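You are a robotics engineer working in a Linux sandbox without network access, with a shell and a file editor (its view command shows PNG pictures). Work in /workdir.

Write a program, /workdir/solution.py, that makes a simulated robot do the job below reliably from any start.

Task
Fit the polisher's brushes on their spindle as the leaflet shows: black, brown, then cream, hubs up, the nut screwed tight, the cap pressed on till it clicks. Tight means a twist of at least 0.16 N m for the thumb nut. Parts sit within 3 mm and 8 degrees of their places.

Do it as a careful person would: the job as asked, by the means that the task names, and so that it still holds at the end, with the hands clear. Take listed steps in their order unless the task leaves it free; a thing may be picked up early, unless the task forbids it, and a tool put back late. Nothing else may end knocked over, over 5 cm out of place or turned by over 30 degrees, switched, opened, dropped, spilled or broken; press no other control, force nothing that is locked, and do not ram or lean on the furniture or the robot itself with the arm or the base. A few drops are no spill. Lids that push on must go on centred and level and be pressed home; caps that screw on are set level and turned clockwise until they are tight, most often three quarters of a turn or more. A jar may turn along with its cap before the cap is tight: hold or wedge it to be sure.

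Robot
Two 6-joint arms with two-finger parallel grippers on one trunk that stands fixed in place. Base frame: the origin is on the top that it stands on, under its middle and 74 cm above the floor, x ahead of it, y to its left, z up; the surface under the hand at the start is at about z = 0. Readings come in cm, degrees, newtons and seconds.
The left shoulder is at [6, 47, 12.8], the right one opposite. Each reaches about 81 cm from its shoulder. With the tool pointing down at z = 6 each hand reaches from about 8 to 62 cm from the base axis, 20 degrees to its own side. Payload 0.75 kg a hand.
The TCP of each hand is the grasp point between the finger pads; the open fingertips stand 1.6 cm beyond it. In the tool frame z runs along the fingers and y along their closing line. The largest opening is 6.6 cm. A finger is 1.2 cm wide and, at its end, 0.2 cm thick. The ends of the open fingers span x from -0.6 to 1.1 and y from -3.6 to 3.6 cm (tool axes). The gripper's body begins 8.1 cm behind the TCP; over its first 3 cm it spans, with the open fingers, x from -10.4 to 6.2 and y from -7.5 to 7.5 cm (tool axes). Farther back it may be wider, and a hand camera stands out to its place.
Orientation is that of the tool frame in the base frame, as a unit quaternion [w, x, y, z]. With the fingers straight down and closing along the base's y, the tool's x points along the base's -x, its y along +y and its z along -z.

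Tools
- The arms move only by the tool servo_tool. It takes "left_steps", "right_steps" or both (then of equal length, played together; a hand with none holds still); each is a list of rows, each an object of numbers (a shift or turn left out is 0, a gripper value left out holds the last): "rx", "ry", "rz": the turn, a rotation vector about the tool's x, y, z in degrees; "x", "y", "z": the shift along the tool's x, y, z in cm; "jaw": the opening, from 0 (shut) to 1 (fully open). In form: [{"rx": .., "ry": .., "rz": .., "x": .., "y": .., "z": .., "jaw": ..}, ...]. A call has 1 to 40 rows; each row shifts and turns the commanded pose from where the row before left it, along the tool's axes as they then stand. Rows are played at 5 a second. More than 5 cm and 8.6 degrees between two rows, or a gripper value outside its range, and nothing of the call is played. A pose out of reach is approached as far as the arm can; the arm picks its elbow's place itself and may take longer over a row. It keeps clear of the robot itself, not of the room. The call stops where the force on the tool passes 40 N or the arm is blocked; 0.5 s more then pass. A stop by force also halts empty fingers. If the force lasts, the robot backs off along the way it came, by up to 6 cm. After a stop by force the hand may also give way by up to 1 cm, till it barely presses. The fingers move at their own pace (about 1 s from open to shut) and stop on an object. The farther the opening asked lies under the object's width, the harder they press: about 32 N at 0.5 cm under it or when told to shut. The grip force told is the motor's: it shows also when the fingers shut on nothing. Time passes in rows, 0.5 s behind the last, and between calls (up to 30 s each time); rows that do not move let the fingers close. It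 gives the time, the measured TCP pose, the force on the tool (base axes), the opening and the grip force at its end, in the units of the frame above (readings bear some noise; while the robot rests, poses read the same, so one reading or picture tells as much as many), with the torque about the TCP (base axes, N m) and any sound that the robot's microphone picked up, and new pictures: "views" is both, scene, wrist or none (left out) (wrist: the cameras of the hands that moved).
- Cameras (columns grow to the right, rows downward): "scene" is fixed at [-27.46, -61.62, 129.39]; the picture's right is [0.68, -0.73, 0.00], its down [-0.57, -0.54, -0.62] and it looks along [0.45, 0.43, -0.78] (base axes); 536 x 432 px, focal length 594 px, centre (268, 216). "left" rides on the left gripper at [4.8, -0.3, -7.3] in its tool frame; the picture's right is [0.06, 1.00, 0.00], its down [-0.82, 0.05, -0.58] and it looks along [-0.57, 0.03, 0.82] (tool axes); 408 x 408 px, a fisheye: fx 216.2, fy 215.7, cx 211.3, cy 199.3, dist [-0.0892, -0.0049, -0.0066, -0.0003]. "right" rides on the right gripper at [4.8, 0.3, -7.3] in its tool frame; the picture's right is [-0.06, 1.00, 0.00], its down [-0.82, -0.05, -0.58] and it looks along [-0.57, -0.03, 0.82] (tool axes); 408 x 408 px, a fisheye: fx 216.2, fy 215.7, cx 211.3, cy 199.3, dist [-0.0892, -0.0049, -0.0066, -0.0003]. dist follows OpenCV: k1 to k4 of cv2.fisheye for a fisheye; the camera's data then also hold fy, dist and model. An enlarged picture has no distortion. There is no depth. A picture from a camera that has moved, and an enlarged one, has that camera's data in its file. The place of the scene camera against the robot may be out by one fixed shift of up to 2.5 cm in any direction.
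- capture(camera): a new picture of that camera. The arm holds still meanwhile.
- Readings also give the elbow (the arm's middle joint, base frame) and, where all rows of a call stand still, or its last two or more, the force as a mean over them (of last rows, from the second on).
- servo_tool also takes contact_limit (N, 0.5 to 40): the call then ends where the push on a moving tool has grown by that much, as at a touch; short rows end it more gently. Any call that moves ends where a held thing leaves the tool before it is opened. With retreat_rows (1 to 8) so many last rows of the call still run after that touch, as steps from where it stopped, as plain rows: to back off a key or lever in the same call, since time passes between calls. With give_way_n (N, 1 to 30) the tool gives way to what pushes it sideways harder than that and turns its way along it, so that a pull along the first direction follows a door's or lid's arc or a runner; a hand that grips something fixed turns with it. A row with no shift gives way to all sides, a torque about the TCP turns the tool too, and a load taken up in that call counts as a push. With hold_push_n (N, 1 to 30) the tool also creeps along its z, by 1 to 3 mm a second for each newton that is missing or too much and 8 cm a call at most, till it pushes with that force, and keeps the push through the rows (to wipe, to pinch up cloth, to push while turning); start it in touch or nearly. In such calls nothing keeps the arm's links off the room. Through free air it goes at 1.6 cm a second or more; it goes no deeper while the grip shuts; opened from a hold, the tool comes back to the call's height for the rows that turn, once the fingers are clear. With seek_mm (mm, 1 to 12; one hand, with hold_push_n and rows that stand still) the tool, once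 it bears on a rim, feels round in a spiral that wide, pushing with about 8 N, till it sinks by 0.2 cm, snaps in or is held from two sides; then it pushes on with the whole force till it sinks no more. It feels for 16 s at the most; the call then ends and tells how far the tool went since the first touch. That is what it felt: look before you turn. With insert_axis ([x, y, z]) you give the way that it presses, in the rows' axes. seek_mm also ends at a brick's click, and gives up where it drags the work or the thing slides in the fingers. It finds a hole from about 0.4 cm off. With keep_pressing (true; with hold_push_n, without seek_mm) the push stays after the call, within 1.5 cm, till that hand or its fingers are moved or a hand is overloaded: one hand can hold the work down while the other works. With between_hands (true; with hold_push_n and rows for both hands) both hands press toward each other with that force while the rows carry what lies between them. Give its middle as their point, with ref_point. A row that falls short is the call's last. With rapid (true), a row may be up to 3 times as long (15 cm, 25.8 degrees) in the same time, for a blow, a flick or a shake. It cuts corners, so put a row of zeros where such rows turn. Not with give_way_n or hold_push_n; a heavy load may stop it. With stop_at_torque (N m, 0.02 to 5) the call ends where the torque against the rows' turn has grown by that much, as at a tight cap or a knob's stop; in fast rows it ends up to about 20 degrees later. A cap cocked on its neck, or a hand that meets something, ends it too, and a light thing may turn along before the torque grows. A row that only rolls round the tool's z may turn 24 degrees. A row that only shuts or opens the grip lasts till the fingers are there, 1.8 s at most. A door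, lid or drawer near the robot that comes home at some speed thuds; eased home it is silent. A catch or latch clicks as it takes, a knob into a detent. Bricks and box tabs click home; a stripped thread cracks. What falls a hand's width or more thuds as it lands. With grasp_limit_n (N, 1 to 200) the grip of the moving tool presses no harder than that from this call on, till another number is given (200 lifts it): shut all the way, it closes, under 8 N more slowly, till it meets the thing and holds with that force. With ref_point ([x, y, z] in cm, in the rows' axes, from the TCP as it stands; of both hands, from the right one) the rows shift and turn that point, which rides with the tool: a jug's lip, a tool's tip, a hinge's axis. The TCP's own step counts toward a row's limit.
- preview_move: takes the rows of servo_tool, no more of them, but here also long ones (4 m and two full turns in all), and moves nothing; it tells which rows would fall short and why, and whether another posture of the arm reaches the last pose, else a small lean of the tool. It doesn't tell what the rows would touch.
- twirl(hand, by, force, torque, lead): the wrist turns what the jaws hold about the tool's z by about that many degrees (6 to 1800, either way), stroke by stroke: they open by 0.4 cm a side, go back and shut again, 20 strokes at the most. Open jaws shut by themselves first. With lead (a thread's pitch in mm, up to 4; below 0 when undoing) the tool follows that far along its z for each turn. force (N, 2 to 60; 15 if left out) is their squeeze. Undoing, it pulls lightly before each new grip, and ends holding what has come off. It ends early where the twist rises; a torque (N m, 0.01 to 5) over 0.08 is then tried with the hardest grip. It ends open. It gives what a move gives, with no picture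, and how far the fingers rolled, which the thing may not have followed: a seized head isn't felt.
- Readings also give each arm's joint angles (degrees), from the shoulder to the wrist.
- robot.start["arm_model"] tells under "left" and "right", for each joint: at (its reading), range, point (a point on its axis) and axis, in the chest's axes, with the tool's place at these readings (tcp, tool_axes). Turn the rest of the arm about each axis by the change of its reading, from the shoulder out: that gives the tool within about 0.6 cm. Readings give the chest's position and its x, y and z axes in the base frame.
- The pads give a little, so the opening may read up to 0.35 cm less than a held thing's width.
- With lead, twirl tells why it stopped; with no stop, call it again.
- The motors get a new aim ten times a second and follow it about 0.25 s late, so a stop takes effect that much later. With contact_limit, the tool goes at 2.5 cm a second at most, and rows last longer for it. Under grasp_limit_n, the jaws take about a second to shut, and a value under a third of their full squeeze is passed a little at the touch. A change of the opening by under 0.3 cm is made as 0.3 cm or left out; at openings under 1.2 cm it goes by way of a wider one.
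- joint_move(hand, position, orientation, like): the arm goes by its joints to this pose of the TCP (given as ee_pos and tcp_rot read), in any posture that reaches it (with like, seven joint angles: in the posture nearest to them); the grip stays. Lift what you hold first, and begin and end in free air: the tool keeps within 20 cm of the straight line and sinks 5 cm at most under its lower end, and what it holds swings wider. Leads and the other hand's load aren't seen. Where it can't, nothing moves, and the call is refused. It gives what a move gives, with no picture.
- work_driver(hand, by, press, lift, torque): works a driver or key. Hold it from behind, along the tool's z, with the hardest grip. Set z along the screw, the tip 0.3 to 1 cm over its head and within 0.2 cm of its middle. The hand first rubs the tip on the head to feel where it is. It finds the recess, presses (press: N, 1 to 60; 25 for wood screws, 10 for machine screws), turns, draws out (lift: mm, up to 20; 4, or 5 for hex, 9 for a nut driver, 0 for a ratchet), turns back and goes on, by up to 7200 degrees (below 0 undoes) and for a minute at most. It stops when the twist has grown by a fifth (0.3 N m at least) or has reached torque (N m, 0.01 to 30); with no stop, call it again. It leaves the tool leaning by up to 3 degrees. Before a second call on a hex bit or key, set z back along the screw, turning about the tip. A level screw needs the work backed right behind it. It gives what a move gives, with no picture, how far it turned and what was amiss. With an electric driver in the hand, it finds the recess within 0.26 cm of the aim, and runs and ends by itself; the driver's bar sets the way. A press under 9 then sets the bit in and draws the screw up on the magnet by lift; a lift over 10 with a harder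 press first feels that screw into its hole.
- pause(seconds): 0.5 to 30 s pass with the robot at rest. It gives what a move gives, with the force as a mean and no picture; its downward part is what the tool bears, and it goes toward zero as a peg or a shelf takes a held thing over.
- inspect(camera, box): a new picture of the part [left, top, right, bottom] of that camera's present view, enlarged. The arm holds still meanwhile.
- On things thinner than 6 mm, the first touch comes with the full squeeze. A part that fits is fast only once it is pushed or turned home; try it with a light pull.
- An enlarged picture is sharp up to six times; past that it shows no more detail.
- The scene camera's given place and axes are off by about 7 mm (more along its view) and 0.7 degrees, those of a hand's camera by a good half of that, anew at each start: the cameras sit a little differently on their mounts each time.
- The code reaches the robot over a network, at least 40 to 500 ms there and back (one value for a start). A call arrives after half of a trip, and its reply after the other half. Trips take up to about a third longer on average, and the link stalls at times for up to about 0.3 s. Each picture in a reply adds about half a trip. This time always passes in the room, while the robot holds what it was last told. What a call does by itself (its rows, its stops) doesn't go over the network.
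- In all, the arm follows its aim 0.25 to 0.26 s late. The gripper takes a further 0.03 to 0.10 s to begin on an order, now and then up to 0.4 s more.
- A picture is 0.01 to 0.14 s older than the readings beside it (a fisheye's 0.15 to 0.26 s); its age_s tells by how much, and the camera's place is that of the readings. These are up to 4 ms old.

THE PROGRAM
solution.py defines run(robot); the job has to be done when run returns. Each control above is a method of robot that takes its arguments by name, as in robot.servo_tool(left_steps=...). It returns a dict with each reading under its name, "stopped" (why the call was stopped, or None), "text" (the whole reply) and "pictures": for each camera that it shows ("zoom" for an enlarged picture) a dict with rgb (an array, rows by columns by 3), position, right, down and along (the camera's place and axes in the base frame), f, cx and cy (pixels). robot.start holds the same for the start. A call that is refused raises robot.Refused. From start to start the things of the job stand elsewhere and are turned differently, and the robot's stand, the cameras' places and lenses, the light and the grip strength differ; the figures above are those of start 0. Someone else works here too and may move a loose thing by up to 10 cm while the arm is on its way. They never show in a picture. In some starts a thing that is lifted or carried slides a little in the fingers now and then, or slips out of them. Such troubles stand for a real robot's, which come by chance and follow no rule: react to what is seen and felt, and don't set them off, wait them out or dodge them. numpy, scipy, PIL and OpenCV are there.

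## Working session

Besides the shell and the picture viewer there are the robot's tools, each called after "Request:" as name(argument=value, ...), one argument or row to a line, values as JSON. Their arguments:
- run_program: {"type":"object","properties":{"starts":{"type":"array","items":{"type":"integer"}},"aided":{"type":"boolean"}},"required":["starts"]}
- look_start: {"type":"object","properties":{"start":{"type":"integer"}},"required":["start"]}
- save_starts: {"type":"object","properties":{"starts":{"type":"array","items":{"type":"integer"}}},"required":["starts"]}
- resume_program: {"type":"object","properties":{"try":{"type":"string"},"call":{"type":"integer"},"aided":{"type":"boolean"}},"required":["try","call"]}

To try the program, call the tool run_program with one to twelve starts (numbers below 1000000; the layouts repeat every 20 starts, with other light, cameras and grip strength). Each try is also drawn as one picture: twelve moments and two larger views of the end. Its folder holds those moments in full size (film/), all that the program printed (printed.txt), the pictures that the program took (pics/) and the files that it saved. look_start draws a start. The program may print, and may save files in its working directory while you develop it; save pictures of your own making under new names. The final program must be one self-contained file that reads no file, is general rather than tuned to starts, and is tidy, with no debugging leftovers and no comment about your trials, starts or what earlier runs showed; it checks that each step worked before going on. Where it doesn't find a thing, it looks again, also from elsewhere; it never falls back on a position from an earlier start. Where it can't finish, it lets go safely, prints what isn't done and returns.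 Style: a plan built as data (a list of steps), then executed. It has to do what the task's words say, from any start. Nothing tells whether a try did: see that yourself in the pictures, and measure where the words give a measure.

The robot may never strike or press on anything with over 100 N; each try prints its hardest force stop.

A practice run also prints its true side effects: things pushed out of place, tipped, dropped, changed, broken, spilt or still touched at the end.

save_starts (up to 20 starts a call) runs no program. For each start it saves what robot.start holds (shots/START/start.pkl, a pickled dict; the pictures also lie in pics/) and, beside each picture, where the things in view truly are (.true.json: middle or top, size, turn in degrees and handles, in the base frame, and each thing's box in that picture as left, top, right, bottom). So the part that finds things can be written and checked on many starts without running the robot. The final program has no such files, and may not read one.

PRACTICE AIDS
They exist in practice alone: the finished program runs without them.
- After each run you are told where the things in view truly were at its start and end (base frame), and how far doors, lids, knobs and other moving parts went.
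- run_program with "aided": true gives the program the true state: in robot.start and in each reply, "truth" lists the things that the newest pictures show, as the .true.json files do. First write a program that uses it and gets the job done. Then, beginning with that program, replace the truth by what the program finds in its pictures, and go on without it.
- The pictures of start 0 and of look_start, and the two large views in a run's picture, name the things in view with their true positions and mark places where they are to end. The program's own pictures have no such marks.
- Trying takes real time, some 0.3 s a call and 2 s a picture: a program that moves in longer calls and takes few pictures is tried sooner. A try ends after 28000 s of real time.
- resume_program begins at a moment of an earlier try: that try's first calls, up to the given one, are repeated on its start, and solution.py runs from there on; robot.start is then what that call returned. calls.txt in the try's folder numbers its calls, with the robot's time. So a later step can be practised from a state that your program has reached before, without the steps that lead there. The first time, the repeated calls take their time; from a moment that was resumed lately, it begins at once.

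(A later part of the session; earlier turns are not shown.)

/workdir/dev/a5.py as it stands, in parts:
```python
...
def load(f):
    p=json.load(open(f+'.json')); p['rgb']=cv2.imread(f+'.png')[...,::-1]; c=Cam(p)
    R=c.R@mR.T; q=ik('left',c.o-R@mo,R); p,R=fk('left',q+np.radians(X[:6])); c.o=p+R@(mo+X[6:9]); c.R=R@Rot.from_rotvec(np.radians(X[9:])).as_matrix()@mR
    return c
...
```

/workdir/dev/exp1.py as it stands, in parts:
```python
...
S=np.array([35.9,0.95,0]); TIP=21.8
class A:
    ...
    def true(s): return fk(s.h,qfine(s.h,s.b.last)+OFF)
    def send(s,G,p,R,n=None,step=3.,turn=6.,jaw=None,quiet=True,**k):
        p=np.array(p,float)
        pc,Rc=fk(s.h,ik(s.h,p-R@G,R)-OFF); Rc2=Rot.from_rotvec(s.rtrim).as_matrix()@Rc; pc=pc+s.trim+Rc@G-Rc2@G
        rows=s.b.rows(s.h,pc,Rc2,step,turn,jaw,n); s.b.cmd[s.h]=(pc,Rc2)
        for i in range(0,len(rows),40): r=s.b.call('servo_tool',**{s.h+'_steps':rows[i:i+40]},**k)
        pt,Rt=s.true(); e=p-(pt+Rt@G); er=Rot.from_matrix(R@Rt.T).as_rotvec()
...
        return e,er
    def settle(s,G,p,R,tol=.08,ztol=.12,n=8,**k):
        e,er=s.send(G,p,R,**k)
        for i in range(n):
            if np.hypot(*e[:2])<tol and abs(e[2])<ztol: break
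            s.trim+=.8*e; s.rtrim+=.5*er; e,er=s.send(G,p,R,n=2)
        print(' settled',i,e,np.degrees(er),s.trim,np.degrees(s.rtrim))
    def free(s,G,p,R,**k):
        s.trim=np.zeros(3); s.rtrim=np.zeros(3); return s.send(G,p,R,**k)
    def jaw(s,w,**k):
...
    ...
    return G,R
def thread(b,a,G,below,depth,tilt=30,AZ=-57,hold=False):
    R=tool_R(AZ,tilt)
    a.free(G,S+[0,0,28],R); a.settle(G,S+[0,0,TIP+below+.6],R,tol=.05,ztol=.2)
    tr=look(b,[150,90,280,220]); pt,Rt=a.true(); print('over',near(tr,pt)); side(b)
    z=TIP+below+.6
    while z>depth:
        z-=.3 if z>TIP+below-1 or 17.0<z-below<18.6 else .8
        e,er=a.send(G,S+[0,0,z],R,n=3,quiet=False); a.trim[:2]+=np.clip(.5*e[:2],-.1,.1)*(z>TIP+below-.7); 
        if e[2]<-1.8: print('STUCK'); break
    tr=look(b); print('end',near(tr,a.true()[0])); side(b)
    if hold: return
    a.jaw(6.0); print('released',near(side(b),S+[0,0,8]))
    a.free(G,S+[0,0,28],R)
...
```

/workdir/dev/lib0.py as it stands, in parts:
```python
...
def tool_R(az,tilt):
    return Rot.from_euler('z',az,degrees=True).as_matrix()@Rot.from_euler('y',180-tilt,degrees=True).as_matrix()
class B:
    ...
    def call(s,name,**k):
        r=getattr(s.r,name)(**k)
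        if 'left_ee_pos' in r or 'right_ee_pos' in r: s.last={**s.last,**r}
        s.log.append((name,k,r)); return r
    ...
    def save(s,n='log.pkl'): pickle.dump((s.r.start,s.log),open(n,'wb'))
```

View /workdir/dev/s.png

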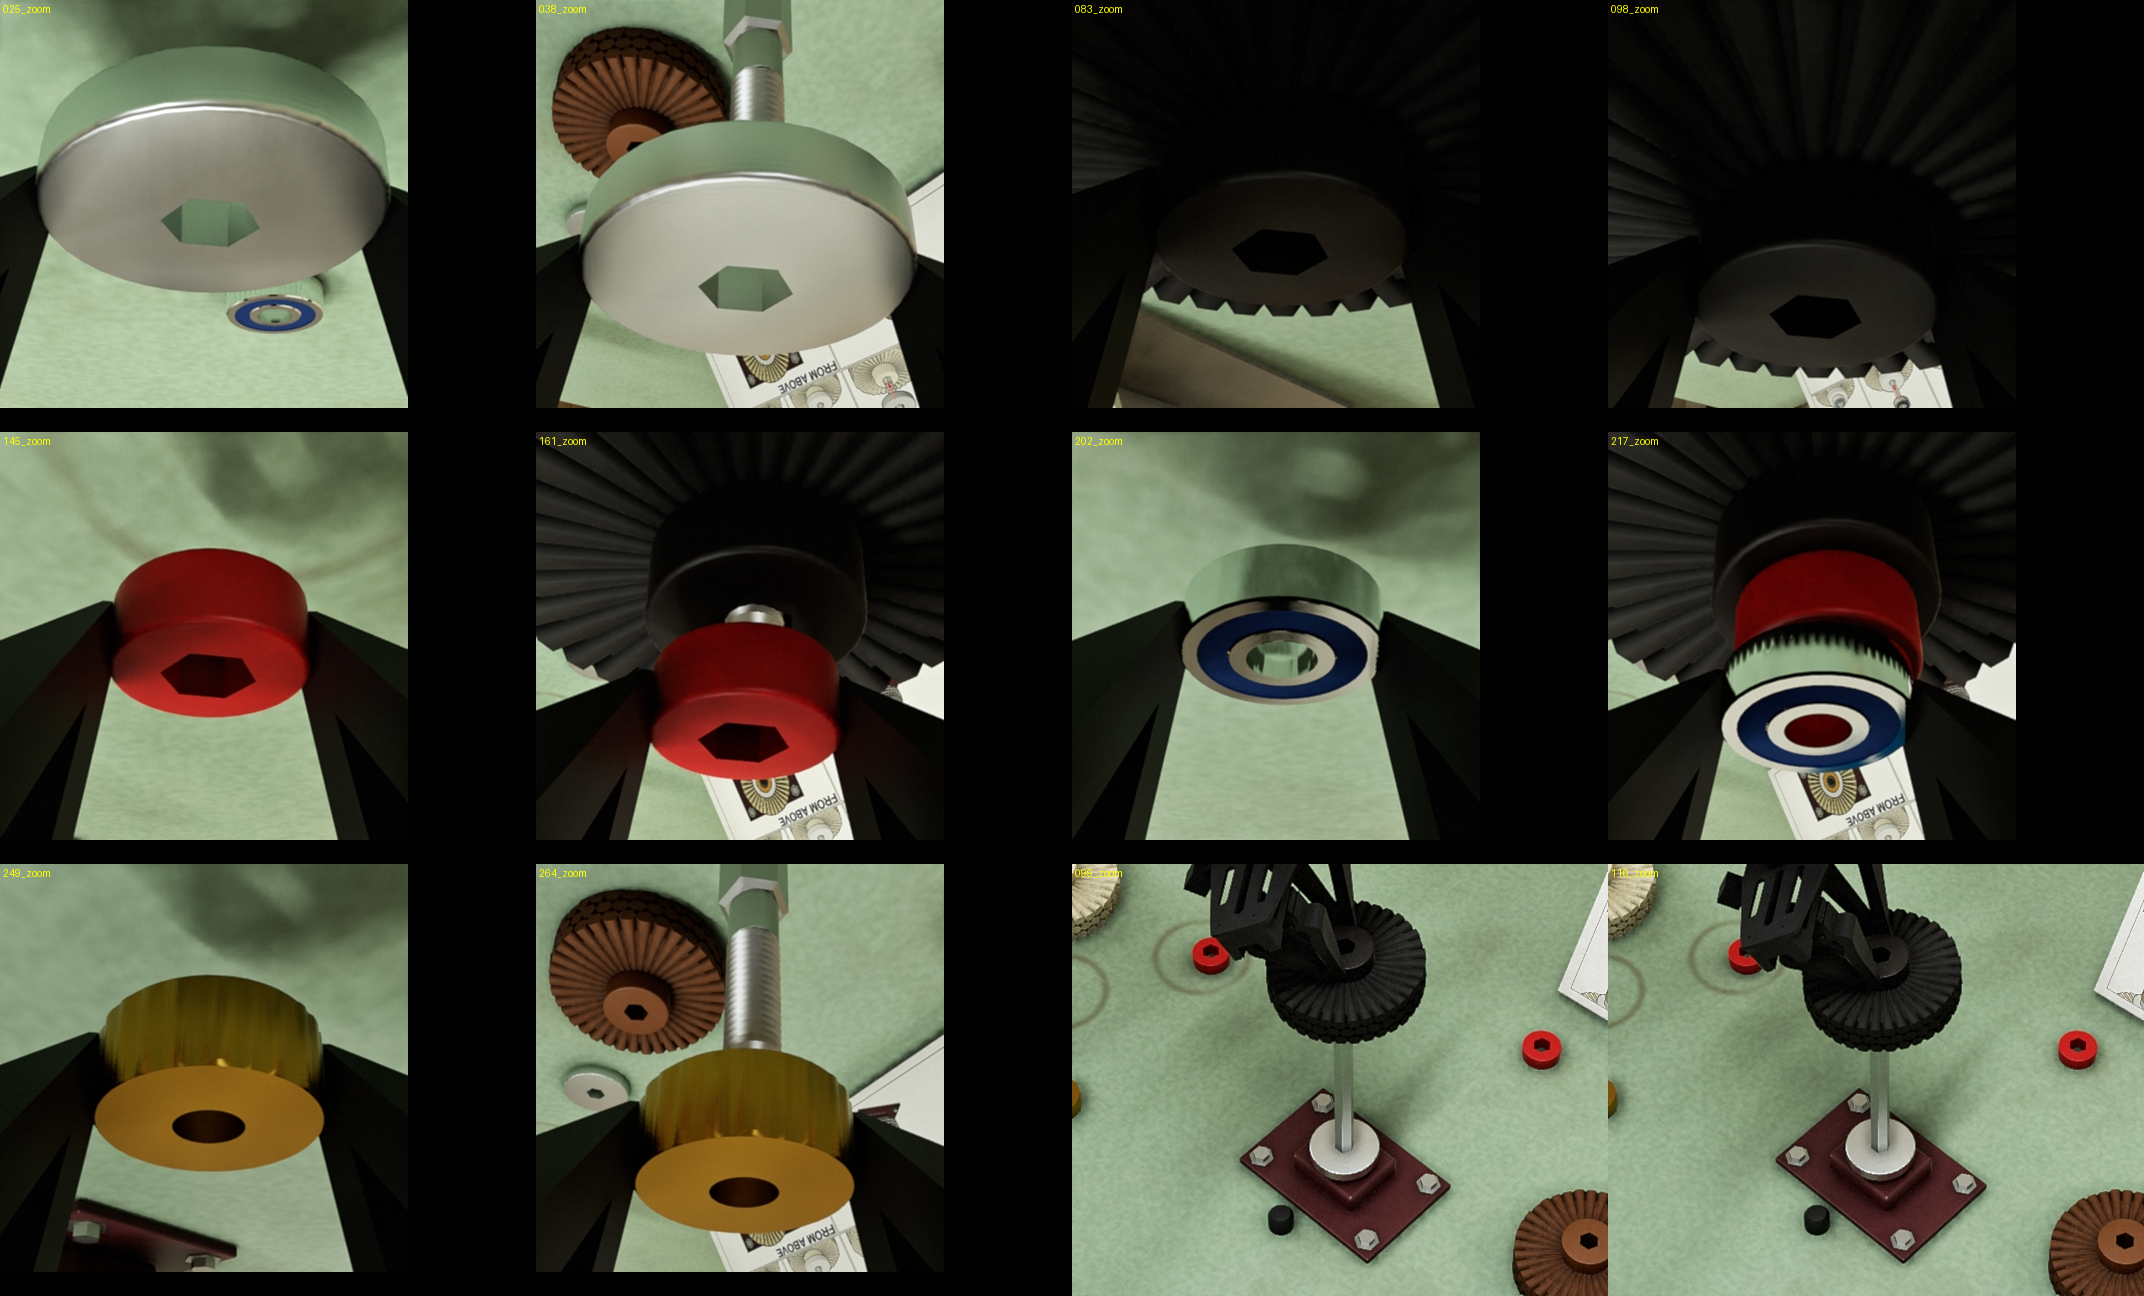

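```bash
cd /workdir; python3 - <<'EOF'
s=open('dev/exp1.py').read()
s=s[:s.index('def thread')]+'''
ST=np.array([35.8,1.0,0])
def seen(b,name):
    tr=b.call('capture',camera='scene')['truth']; t=[t for t in tr if name in t['name']]
    return t[0] if t else None
def thread(b,a,G,below,depth,name,tilt=30,AZ=-57):
    R=tool_R(AZ,tilt); T=S.copy()
    a.free(G,S+[0,0,26.0 if tilt>12 else 24.3],R); a.settle(G,S+[0,0,TIP+below+.6],R,tol=.05,ztol=.2)
    t=seen(b,name); pt,Rt=a.true(); print('over',t); T[:2]=(pt+Rt@G)[:2]+(ST-t['centre'])[:2]
    a.settle(G,T+[0,0,TIP+below+.5],R,tol=.05,ztol=.2)
    z=TIP+below+.5
    while z>depth:
        z-=.3
        e,er=a.send(G,T+[0,0,z],R,n=3,quiet=False); a.trim[:2]+=np.clip(.5*e[:2],-.1,.1)*(z>TIP+below-.7)
        if e[2]<-1.6: print('STUCK'); break
    print('end',seen(b,name))
    return T
def run(robot):
    b=B(robot); a=A(b,'left')
    G,R=fetch(b,a,[16,-2,0],.9,3,False,gz=.95); T=thread(b,a,G,.95,17.6,'bearing'); a.jaw(6); print(seen(b,'bearing')); a.free(G,S+[0,0,27],tool_R(-57,30))
    G,R=fetch(b,a,[25.8,21.1,0],1.4,3.4,False,gz=1.2,tilt=12); T=thread(b,a,G,1.2,18.,'nut',tilt=12)
    print('CALLS',len(b.log))
    a.jaw(5); print(seen(b,'nut'))
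    pickle.dump((b.cmd,T,a.trim,a.rtrim),open('st.pkl','wb')); print(b.cmd,T)
    for k in range(8):
        t=seen(b,'nut'); z=t['centre'][2]+.5
        a.free(G,T+[0,0,z],tool_R(-57+40,12)); a.settle(G,T+[0,0,z],tool_R(-57+40,12),n=3); a.jaw(0,grasp_limit_n=12)
        for az in (20,0,-20,-40):
            a.send(G,T+[0,0,z-.15],tool_R(-57+az,12),quiet=False,turn=8); print('    tq',a.true()[1].T@b.last['left_torque'])
        a.jaw(4.4); print(seen(b,'nut'))
    b.save()
'''
open('dev/exp2.py','w').write(s)
EOF
cat dev/lib0.py dev/kin.py dev/cam.py dev/exp2.py > solution.py
```

```text
(no output)
```

Request:
run_program(
  starts=[0],
  aided=true,
)

```text
start 0: the program crashed; ended at 40 s after 34 calls; force stops 0; side effects: none; picture: runs/010_start0/film.png
truly, at the start (base frame, cm): brush flange middle [15.5, 7.2, 0.5], turned 165.0 degrees; wheel brush middle [54.2, 12.6, 1.8], turned -71.0 degrees; spacer ring middle [43.5, 22.8, 0.6], turned 107.0 degrees; wheel brush middle [41.7, -16.9, 1.8], turned -144.0 degrees; spacer ring middle [54.2, -2.3, 0.6], turned 39.0 degrees; wheel brush middle [39.8, 37.0, 1.8], turned -168.0 degrees; brush flange middle [44.8, -29.4, 0.5], turned 19.0 degrees; ball bearing middle [16.0, -2.0, 0.5], turned 19.0 degrees; thumb nut middle [25.8, 21.1, 0.7], turned -137.0 degrees; end cap middle [29.6, 1.4, 0.8], turned 84.0 degrees
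truly, at the end (base frame, cm): brush flange middle [15.5, 7.2, 0.5], turned 165.0 degrees; wheel brush middle [54.2, 12.6, 1.8], turned -71.0 degrees; spacer ring middle [43.5, 22.8, 0.6], turned 107.0 degrees; wheel brush middle [41.7, -16.9, 1.8], turned -144.0 degrees; spacer ring middle [54.2, -2.3, 0.6], turned 39.0 degrees; wheel brush middle [39.8, 37.0, 1.8], turned -168.0 degrees; brush flange middle [44.8, -29.4, 0.5], turned 19.0 degrees; ball bearing middle [9.5, -6.3, 0.5], turned 23.0 degrees; thumb nut middle [25.8, 21.1, 0.7], turned -137.0 degrees; end cap middle [29.6, 1.4, 0.8], turned 84.0 degrees; leaflet middle [70.9, -19.6, 13.3], turned -86.0 degrees
 settled 7 [-0.02 -0.04  0.02] [-0.42 -0.06 -0.38] [-0.15 -0.29  0.13] [-0.27  0.44 -0.02]
 settled 2 [0.02 0.07 0.01] [ 0.06 -0.01 -0.08] [-0.2   0.16 -0.33] [-0.18  0.46 -0.12]
 jaw 0.0 10.4 None
held {'name': 'brush flange', 'centre': [15.5, 7.2, 0.5], 'size': [5.0, 5.0, 0.9], 'yaw': 165.0, 'tilt': 0, 'foot_top_z': [0.0, 0.9]} in tool [ 8.7   1.34 -0.56]
 settled 7 [0.01 0.11 0.05] [ 0.52  0.09 -0.11] [-0.18  0.17  0.98] [-1.38 -0.8   0.02]
over {'name': 'ball bearing', 'centre': [9.5, -6.3, 0.5], 'size': [3.0, 3.0, 0.9], 'yaw': 23.0, 'tilt': 0, 'foot_top_z': [0.0, 0.9]}
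Traceback (most recent call last):
  File "solution.py", line 145, in run
    G,R=fetch(b,a,[16,-2,0],.9,3,False,gz=.95); T=thread(b,a,G,.95,17.6,'bearing'); a.jaw(6); print(seen(b,'bearing')); a.free(G,S+[0,0,27],tool_R(-57,30))
                                                  ~~~~~~^^^^^^^^^^^^^^^^^^^^^^^^^^
  File "solution.py", line 135, in thread
    a.settle(G,T+[0,0,TIP+below+.5],R,tol=.05,ztol=.2)
    ~~~~~~~~^^^^^^^^^^^^^^^^^^^^^^^^^^^^^^^^^^^^^^^^^^
  File "solution.py", line 99, in settle
    e,er=s.send(G,p,R,**k)
         ~~~~~~^^^^^^^^^^^
  File "solution.py", line 92, in send
    pc,Rc=fk(s.h,ik(s.h,p-R@G,R)-OFF); Rc2=Rot.from_rotvec(s.rtrim).as_matrix()@Rc; pc=pc+s.trim+Rc@G-Rc2@G
                 ~~~~~~~~~~~~~~~^~~~
TypeError: unsupported operand type(s) for -: 'NoneType' and 'float'
```

```bash
cd /workdir; cat runs/010_start0/printed.txt | sed -e 's/trim \[[^]]*\]//' -e "s/'size[^]]*\], //" -e "s/'name': //" -e 's/None//' | cut -c1-130 | grep -v settled | head -100
```

```text
 jaw 0.0 10.4 
held {'brush flange', 'centre': [15.5, 7.2, 0.5], 'yaw': 165.0, 'tilt': 0, 'foot_top_z': [0.0, 0.9]} in tool [ 8.7   1.34 -0.56]
over {'ball bearing', 'centre': [9.5, -6.3, 0.5], 'yaw': 23.0, 'tilt': 0, 'foot_top_z': [0.0, 0.9]}
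Traceback (most recent call last):
  File "solution.py", line 145, in run
    G,R=fetch(b,a,[16,-2,0],.9,3,False,gz=.95); T=thread(b,a,G,.95,17.6,'bearing'); a.jaw(6); print(seen(b,'bearing')); a.free(G,S
                                                  ~~~~~~^^^^^^^^^^^^^^^^^^^^^^^^^^
  File "solution.py", line 135, in thread
    a.settle(G,T+[0,0,TIP+below+.5],R,tol=.05,ztol=.2)
    ~~~~~~~~^^^^^^^^^^^^^^^^^^^^^^^^^^^^^^^^^^^^^^^^^^
  File "solution.py", line 99, in settle
    e,er=s.send(G,p,R,**k)
         ~~~~~~^^^^^^^^^^^
  File "solution.py", line 92, in send
    pc,Rc=fk(s.h,ik(s.h,p-R@G,R)-OFF); Rc2=Rot.from_rotvec(s.rtrim).as_matrix()@Rc; pc=pc+s.trim+Rc@G-Rc2@G
                 ~~~~~~~~~~~~~~~^~~~
TypeError: unsupported operand type(s) for -: 'Type' and 'float'
```

```bash
cd /workdir; ls; ls dev runs; cat dev/lib0.py dev/kin.py dev/cam.py
```

```text
dev
pics
runs
shots
solution.py
start0
dev:
a1.py
a2.py
a3.py
a4.py
a5.py
a6.py
a7.py
cal1.pkl
calib0.py
calib1.py
calib2.py
cam.py
exp1.py
exp2.py
kin.py
lib0.py
m_left_0.png
m_left_10.png
m_right_0.png
m_right_10.png
m_scene_0.png
m_scene_12.png
m_scene_18.png
m_scene_6.png
mont.py
s.png
sheet.py

runs:
002_start0
003_start0
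004_start0
005_start0
006_start0
007_start0
008_start0
009_start0
010_start0
import numpy as np, pickle, math
from scipy.spatial.transform import Rotation as Rot
def qR(q): return Rot.from_quat([q[1],q[2],q[3],q[0]]).as_matrix()
def Rq(R):
    x,y,z,w=Rot.from_matrix(R).as_quat(); return [float(w),float(x),float(y),float(z)]
def tool_R(az,tilt):
    return Rot.from_euler('z',az,degrees=True).as_matrix()@Rot.from_euler('y',180-tilt,degrees=True).as_matrix()
class B:
    def __init__(s,robot):
        s.r=robot; s.last=robot.start; s.log=[]
        s.cmd={h:s.pose(h) for h in ('left','right')}
    def pose(s,h): return np.array(s.last[h+'_ee_pos'],float),qR(s.last[h+'_tcp_rot'])
    def call(s,name,**k):
        r=getattr(s.r,name)(**k)
        if 'left_ee_pos' in r or 'right_ee_pos' in r: s.last={**s.last,**r}
        s.log.append((name,k,r)); return r
    def rows(s,h,p,R,step=3.0,turn=6.0,jaw=None,n=None):
        p0,R0=s.cmd[h]; rv=Rot.from_matrix(R0.T@R).as_rotvec()
        n=n or max(1,math.ceil(max(np.linalg.norm(p-p0)/step,np.degrees(np.linalg.norm(rv))/turn)))
        out=[]; Rc=R0
        for i in range(n):
            d=Rc.T@((p-p0)/n); a=np.degrees(rv/n)
            row=dict(zip(('x','y','z','rx','ry','rz'),map(float,[*d,*a])))
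            if jaw is not None: row['jaw']=jaw
            out.append(row); Rc=Rc@Rot.from_rotvec(rv/n).as_matrix()
        return out
    def move(s,h,p,R,step=3.0,turn=6.0,jaw=None,n=None,**k):
        p=np.array(p,float); rows=s.rows(h,p,R,step,turn,jaw,n)
        for i in range(0,len(rows),40):
            r=s.call('servo_tool',**{h+'_steps':rows[i:i+40]},**k)
        s.cmd[h]=(p,R); pm,Rm=s.pose(h)
        print('move',h,p.round(2),'err',(pm-p).round(2),np.degrees(Rot.from_matrix(Rm@R.T).as_rotvec()).round(2),'F',r[h+'_wrist_force'],r['stopped'],'q',r[h+'_joint angles'],'t',r['clock'])
        return r
    def save(s,n='log.pkl'): pickle.dump((s.r.start,s.log),open(n,'wb'))
import numpy as np, math
from scipy.spatial.transform import Rotation as Rot
def Rx(a): c,s=math.cos(a),math.sin(a); return np.array([[1,0,0],[0,c,-s],[0,s,c]])
def Ry(a): c,s=math.cos(a),math.sin(a); return np.array([[c,0,s],[0,1,0],[-s,0,c]])
def Rz(a): c,s=math.cos(a),math.sin(a); return np.array([[c,-s,0],[s,c,0],[0,0,1]])
SH={'left':np.array([6,47,12.8]),'right':np.array([6,-47,12.8])}
SG={'left':np.array([-1,1,1,-1,1,-1]),'right':np.ones(6)}
UP=np.array([5.955,0,30.0]); FORE=30.0; HAND=19.97
def q6(h,j): return np.radians(np.delete(np.array(j,float),2))*SG[h]
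def fk(h,q,full=False):
    R1=Rz(q[0]); R2=R1@Ry(q[1]); e=SH[h]+R2@UP; R3=R2@Ry(q[2]); w=e+R3[:,2]*FORE
    R4=R3@Rz(q[3]); R5=R4@Ry(q[4]); R6=R5@Rz(q[5]); p=w+R6[:,2]*HAND
    if full: return p,R6,[SH[h],SH[h],e,e,w,w],[R1[:,2],R2[:,1],R3[:,1],R4[:,2],R5[:,1],R6[:,2]]
    return p,R6
def ik(h,p,R):
    w=p-R[:,2]*HAND-SH[h]; q0=math.atan2(w[1],w[0]); r=math.hypot(w[0],w[1]); L=np.linalg.norm(UP); a0=math.atan2(UP[0],UP[2])
    d=math.hypot(r,w[2]); c=(d*d-L*L-FORE**2)/(2*L*FORE)
    if abs(c)>1: return None
    b=math.acos(c); q1=math.atan2(r,w[2])-math.atan2(FORE*math.sin(b),L+FORE*math.cos(b))-a0; q2=b+a0
    M=(Rz(q0)@Ry(q1+q2)).T@R
    return np.array([q0,q1,q2,math.atan2(M[1,2],M[0,2]),math.acos(np.clip(M[2,2],-1,1)),math.atan2(M[2,1],-M[2,0])])
import numpy as np, cv2
class Cam:
    def __init__(s,p):
        s.rgb=p.get('rgb'); s.o=np.array(p['position'],float); R=np.array([p['right'],p['down'],p['along']],float).T
        u,_,v=np.linalg.svd(R); s.R=u@v
        s.f=np.array([p['f'],p.get('fy',p['f'])]); s.c=np.array([p['cx'],p['cy']]); s.k=p.get('dist') if p.get('model')=='fisheye' else None
    def pc(s,q):
        if s.k is None: return q[...,:2]/np.maximum(q[...,2:],1e-3)*s.f+s.c
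        r=np.hypot(q[...,0],q[...,1]); t=np.arctan2(r,q[...,2]); t=np.minimum(t,1.35); t2=t*t; k=s.k
        d=t*(1+t2*(k[0]+t2*(k[1]+t2*(k[2]+t2*k[3]))))
        return q[...,:2]*(d/np.maximum(r,1e-9))[...,None]*s.f+s.c
    def proj(s,P): return s.pc((np.asarray(P,float)-s.o)@s.R)
    def rayc(s,uv):
        x=(np.asarray(uv,float)-s.c)/s.f
        if s.k is None: d=np.concatenate([x,np.ones_like(x[...,:1])],-1); return d/np.linalg.norm(d,axis=-1,keepdims=True)
        r=np.maximum(np.linalg.norm(x,axis=-1),1e-9); T=np.linspace(0,1.35,500); t2=T*T; k=s.k
        t=np.interp(r,T*(1+t2*(k[0]+t2*(k[1]+t2*(k[2]+t2*k[3])))),T)
        return np.concatenate([x*(np.sin(t)/r)[...,None],np.cos(t)[...,None]],-1)
    def hit(s,uv,z):
        d=s.rayc(uv)@s.R.T; return s.o+d*((z-s.o[2])/d[...,2:])
def circ(c,r,n=48):
    a=np.linspace(0,2*np.pi,n,endpoint=False); return np.array(c)+np.stack([r*np.cos(a),r*np.sin(a),0*a],1)
```

```bash
cd /workdir; cat dev/exp2.py; cat dev/sheet.py; cat dev/calib2.py
```

```text
np.set_printoptions(precision=2,suppress=True,linewidth=200)
def qfine(h,r):
    q=q6(h,r[h+'_joint angles']); p,R,O,A=fk(h,q,True)
    J=np.array([np.cross(a,p-o) for o,a in zip(O,A)]).T; Je=np.array([np.cross(a,O[2]-o)*(j<2) for j,(o,a) in enumerate(zip(O,A))]).T
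    M=np.vstack([J/.006,Je/.006,np.eye(6)/.0005]); y=np.r_[(r[h+'_ee_pos']-p)/.006,(r[h+'_elbow']-O[2])/.006,np.zeros(6)]
    return q+np.linalg.lstsq(M,y,rcond=None)[0]
OFF=np.radians([-1.34,0.35,-0.07,3.87,-0.78,-1.17])
S=np.array([35.9,0.95,0]); TIP=21.8
class A:
    def __init__(s,b,h):
        s.b=b; s.h=h; s.trim=np.zeros(3); s.rtrim=np.zeros(3)
    def true(s): return fk(s.h,qfine(s.h,s.b.last)+OFF)
    def send(s,G,p,R,n=None,step=3.,turn=6.,jaw=None,quiet=True,**k):
        p=np.array(p,float)
        pc,Rc=fk(s.h,ik(s.h,p-R@G,R)-OFF); Rc2=Rot.from_rotvec(s.rtrim).as_matrix()@Rc; pc=pc+s.trim+Rc@G-Rc2@G
        rows=s.b.rows(s.h,pc,Rc2,step,turn,jaw,n); s.b.cmd[s.h]=(pc,Rc2)
        for i in range(0,len(rows),40): r=s.b.call('servo_tool',**{s.h+'_steps':rows[i:i+40]},**k)
        pt,Rt=s.true(); e=p-(pt+Rt@G); er=Rot.from_matrix(R@Rt.T).as_rotvec()
        if not quiet or r['stopped']: print('  at',pt+Rt@G,'e',e,np.degrees(er),'trim',s.trim,'F',r[s.h+'_wrist_force'],'w',r[s.h+'_gripper_width'],r['stopped'],r.get('heard',''))
        return e,er
    def settle(s,G,p,R,tol=.08,ztol=.12,n=8,**k):
        e,er=s.send(G,p,R,**k)
        for i in range(n):
            if np.hypot(*e[:2])<tol and abs(e[2])<ztol: break
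            s.trim+=.8*e; s.rtrim+=.5*er; e,er=s.send(G,p,R,n=2)
        print(' settled',i,e,np.degrees(er),s.trim,np.degrees(s.rtrim))
    def free(s,G,p,R,**k):
        s.trim=np.zeros(3); s.rtrim=np.zeros(3); return s.send(G,p,R,**k)
    def jaw(s,w,**k):
        r=s.b.call('servo_tool',**{s.h+'_steps':[{'jaw':w/6.6},{'x':0},{'x':0}]},**k); print(' jaw',r[s.h+'_gripper_width'],r[s.h+'_gripper_force'],r.get('heard')); return r
def look(b,box=None):
    r=b.call('capture',camera='left')
    if box: b.call('inspect',camera='left',box=box)
    return r['truth']
def near(tr,p): return min(tr,key=lambda t:np.linalg.norm(np.array(t['centre'])-p))
def side(b): return b.call('inspect',camera='scene',box=[200,170,320,290])['truth']
def fetch(b,a,c,top,dia,hexed,tilt=30,AZ=-57,force=12,gz=None,az=None):
    t=near(b.r.start['truth'],c); c=np.array([*t['centre'][:2],gz]); G=np.array([0.1,0,1.0])
    az0=np.degrees(np.arctan2(c[1]-47,c[0]-6)) if az is None else az
    if hexed: az0+=((t['yaw']-az0)-(30-AZ)+30)%60-30
    R=tool_R(az0,tilt); p,_=a.true()
    a.free(G,[p[0],p[1],max(p[2],27)],a.true()[1]); a.free(G,[c[0],c[1],20],R,jaw=min(1,(dia+2)/6.6)); a.free(G,c+[0,0,5],R); a.settle(G,c+[0,0,1.5],R); look(b)
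    a.settle(G,c,R,step=.5); look(b,[150,110,280,240])
    a.jaw(0,grasp_limit_n=force)
    a.send(G,c+[0,0,4],R,step=1); tr=look(b,[150,110,280,240]); pt,Rt=a.true(); t=near(tr,pt)
    print('held',t,'in tool',Rt.T@(t['centre']-pt))
    a.free(G,[c[0],c[1],12],R); u=c[:2]-[6,47]; u*=min(1,48/np.linalg.norm(u)); a.free(G,[u[0]+6,u[1]+47,28],R)
    return G,R

ST=np.array([35.8,1.0,0])
def seen(b,name):
    tr=b.call('capture',camera='scene')['truth']; t=[t for t in tr if name in t['name']]
    return t[0] if t else None
def thread(b,a,G,below,depth,name,tilt=30,AZ=-57):
    R=tool_R(AZ,tilt); T=S.copy()
    a.free(G,S+[0,0,26.0 if tilt>12 else 24.3],R); a.settle(G,S+[0,0,TIP+below+.6],R,tol=.05,ztol=.2)
    t=seen(b,name); pt,Rt=a.true(); print('over',t); T[:2]=(pt+Rt@G)[:2]+(ST-t['centre'])[:2]
    a.settle(G,T+[0,0,TIP+below+.5],R,tol=.05,ztol=.2)
    z=TIP+below+.5
    while z>depth:
        z-=.3
        e,er=a.send(G,T+[0,0,z],R,n=3,quiet=False); a.trim[:2]+=np.clip(.5*e[:2],-.1,.1)*(z>TIP+below-.7)
        if e[2]<-1.6: print('STUCK'); break
    print('end',seen(b,name))
    return T
def run(robot):
    b=B(robot); a=A(b,'left')
    G,R=fetch(b,a,[16,-2,0],.9,3,False,gz=.95); T=thread(b,a,G,.95,17.6,'bearing'); a.jaw(6); print(seen(b,'bearing')); a.free(G,S+[0,0,27],tool_R(-57,30))
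    G,R=fetch(b,a,[25.8,21.1,0],1.4,3.4,False,gz=1.2,tilt=12); T=thread(b,a,G,1.2,18.,'nut',tilt=12)
    print('CALLS',len(b.log))
    a.jaw(5); print(seen(b,'nut'))
    pickle.dump((b.cmd,T,a.trim,a.rtrim),open('st.pkl','wb')); print(b.cmd,T)
    for k in range(8):
        t=seen(b,'nut'); z=t['centre'][2]+.5
        a.free(G,T+[0,0,z],tool_R(-57+40,12)); a.settle(G,T+[0,0,z],tool_R(-57+40,12),n=3); a.jaw(0,grasp_limit_n=12)
        for az in (20,0,-20,-40):
            a.send(G,T+[0,0,z-.15],tool_R(-57+az,12),quiet=False,turn=8); print('    tq',a.true()[1].T@b.last['left_torque'])
        a.jaw(4.4); print(seen(b,'nut'))
    b.save()
import sys, glob, numpy as np
from PIL import Image, ImageDraw
def sheet(files,out,c=4,sz=None):
    ims=[]
    for f in files:
        im=Image.open(f).convert('RGB')
        if sz: im.thumbnail((sz,sz))
        ImageDraw.Draw(im).text((3,3),f.split('/')[-1][:-4],fill=(255,255,0)); ims.append(im)
    w=max(i.width for i in ims); h=max(i.height for i in ims)
    S=Image.new('RGB',(w*min(c,len(ims)),h*((len(ims)+c-1)//c)))
    for k,i in enumerate(ims): S.paste(i,(k%c*w,k//c*h))
    S.save(out)
if __name__=='__main__':
    run=glob.glob(f'runs/{int(sys.argv[1]):03d}_*')[0]
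    ids=[]
    for a in sys.argv[2].split(','):
        if '-' in a: x,y=a.split('-'); ids+=range(int(x),int(y)+1)
        else: ids.append(int(a))
    fs=[f for i in ids for f in sorted(glob.glob(f'{run}/pics/{i:03d}_*.png'))]
    sheet(fs,'dev/s.png',int(sys.argv[3]) if len(sys.argv)>3 else 4,int(sys.argv[4]) if len(sys.argv)>4 else None)
import sys; sys.path.insert(0,'dev')
from calib1 import *
D=pickle.load(open('dev/cal1.pkl','rb'))
for d in D:
    p,R=fk('left',d['q']); d['mo']=R.T@(d['c'].o-p); d['mR']=R.T@d['c'].R
mo=np.mean([d['mo'] for d in D],0); mR=Rot.from_matrix([d['mR'] for d in D]).mean().as_matrix(); print(mo,mR.round(4).tolist())
for d in D:
    R=d['c'].R@mR.T; d['qi']=ik('left',d['c'].o-R@mo,R)
def torque(q):
    p,R,O,A=fk('left',q,True); e,w=O[2],O[4]
    ms=[(.8,(O[0]+e)/2+(e-O[0])*.2,2),(.75,(e+w)/2,4),(.9,w+R[:,2]*7+R[:,0]*-1.,6)]
    return np.array([sum(np.cross(c-O[j],[0,0,-9.81*m])@A[j] for m,c,n in ms if j<n) for j in range(6)])/100
for d in D: d['tau']=torque(d['qi'])
def camof(d,x):
    dq=x[:6]+x[12:18]*d['tau']+x[18:24]*np.tanh(d['tau']/.05)+x[24:30]*np.sign(d['q']-d['qp'])+x[30:36]*(d['qi']-np.radians([-45,0,100,0,60,0]))
    p,R=fk('left',d['qi']+np.radians(dq)); c=copy.copy(d['c']); c.o=p+R@(mo+x[6:9]); c.R=R@Rot.from_rotvec(np.radians(x[9:12])).as_matrix()@mR
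    return c
D=[d for d in D if d['obs']]
def lin(x):
    for d in D:
        c=camof(d,x); d['P']=np.array([t['centre'] for t,u,a in d['obs']]); d['U']=np.array([u-hull(c,t)[0] for t,u,a in d['obs']])+c.proj(d['P'])
lin(np.zeros(36))
def res(x): return np.concatenate([(camof(d,x).proj(d['P'])-d['U']).ravel() for d in D])
for name,free in [('off',list(range(6))),('off+mount',list(range(12))),('+compl',list(range(18))),('+backl g',list(range(24))),('+dir',list(range(18))+list(range(24,30))),('+gain',list(range(18))+list(range(30,36))),('all',list(range(36)))]:
    def full(y): x=np.zeros(36); x[free]=y; return x
    r=least_squares(lambda y:np.r_[res(full(y)),y*.2],np.zeros(len(free)),loss='soft_l1',f_scale=.7)
    e=res(full(r.x)); print(name,'med',np.median(np.abs(e)).round(2),'p90',np.percentile(np.abs(e),90).round(2)); print(full(r.x).reshape(6,6)[[any(j in free for j in range(6*i,6*i+6)) for i in range(6)]])
```

```bash
cd /workdir; python3 - <<'E'
import pickle
s=pickle.load(open('shots/0/start.pkl','rb'))
print(s.keys())
import json,glob
for f in sorted(glob.glob('shots/0/pics/*.true.json'))[-1:]:
    for t in json.load(open(f)): print(t)
E
ls shots/0/pics; tail -30 runs/010_start0/printed.txt
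```

```text
dict_keys(['stopped', 'text', 'clock', 'left_ee_pos', 'left_tcp_rot', 'left_wrist_force', 'left_torque', 'left_gripper_width', 'left_gripper_force', 'left_joint angles', 'left_elbow', 'right_ee_pos', 'right_tcp_rot', 'right_wrist_force', 'right_torque', 'right_gripper_width', 'right_gripper_force', 'right_joint angles', 'right_elbow', 'chest position', 'chest axes', 'pictures', 'arm_model'])
time_s
things
000_left.json
000_left.png
000_left.true.json
000_right.json
000_right.png
000_right.true.json
000_scene.json
000_scene.png
000_scene.true.json
 settled 7 [-0.02 -0.04  0.02] [-0.42 -0.06 -0.38] [-0.15 -0.29  0.13] [-0.27  0.44 -0.02]
 settled 2 [0.02 0.07 0.01] [ 0.06 -0.01 -0.08] [-0.2   0.16 -0.33] [-0.18  0.46 -0.12]
 jaw 0.0 10.4 None
held {'name': 'brush flange', 'centre': [15.5, 7.2, 0.5], 'size': [5.0, 5.0, 0.9], 'yaw': 165.0, 'tilt': 0, 'foot_top_z': [0.0, 0.9]} in tool [ 8.7   1.34 -0.56]
 settled 7 [0.01 0.11 0.05] [ 0.52  0.09 -0.11] [-0.18  0.17  0.98] [-1.38 -0.8   0.02]
over {'name': 'ball bearing', 'centre': [9.5, -6.3, 0.5], 'size': [3.0, 3.0, 0.9], 'yaw': 23.0, 'tilt': 0, 'foot_top_z': [0.0, 0.9]}
Traceback (most recent call last):
  File "solution.py", line 145, in run
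    G,R=fetch(b,a,[16,-2,0],.9,3,False,gz=.95); T=thread(b,a,G,.95,17.6,'bearing'); a.jaw(6); print(seen(b,'bearing')); a.free(G,S+[0,0,27],tool_R(-57,30))
                                                  ~~~~~~^^^^^^^^^^^^^^^^^^^^^^^^^^
  File "solution.py", line 135, in thread
    a.settle(G,T+[0,0,TIP+below+.5],R,tol=.05,ztol=.2)
    ~~~~~~~~^^^^^^^^^^^^^^^^^^^^^^^^^^^^^^^^^^^^^^^^^^
  File "solution.py", line 99, in settle
    e,er=s.send(G,p,R,**k)
         ~~~~~~^^^^^^^^^^^
  File "solution.py", line 92, in send
    pc,Rc=fk(s.h,ik(s.h,p-R@G,R)-OFF); Rc2=Rot.from_rotvec(s.rtrim).as_matrix()@Rc; pc=pc+s.trim+Rc@G-Rc2@G
                 ~~~~~~~~~~~~~~~^~~~
TypeError: unsupported operand type(s) for -: 'NoneType' and 'float'
```

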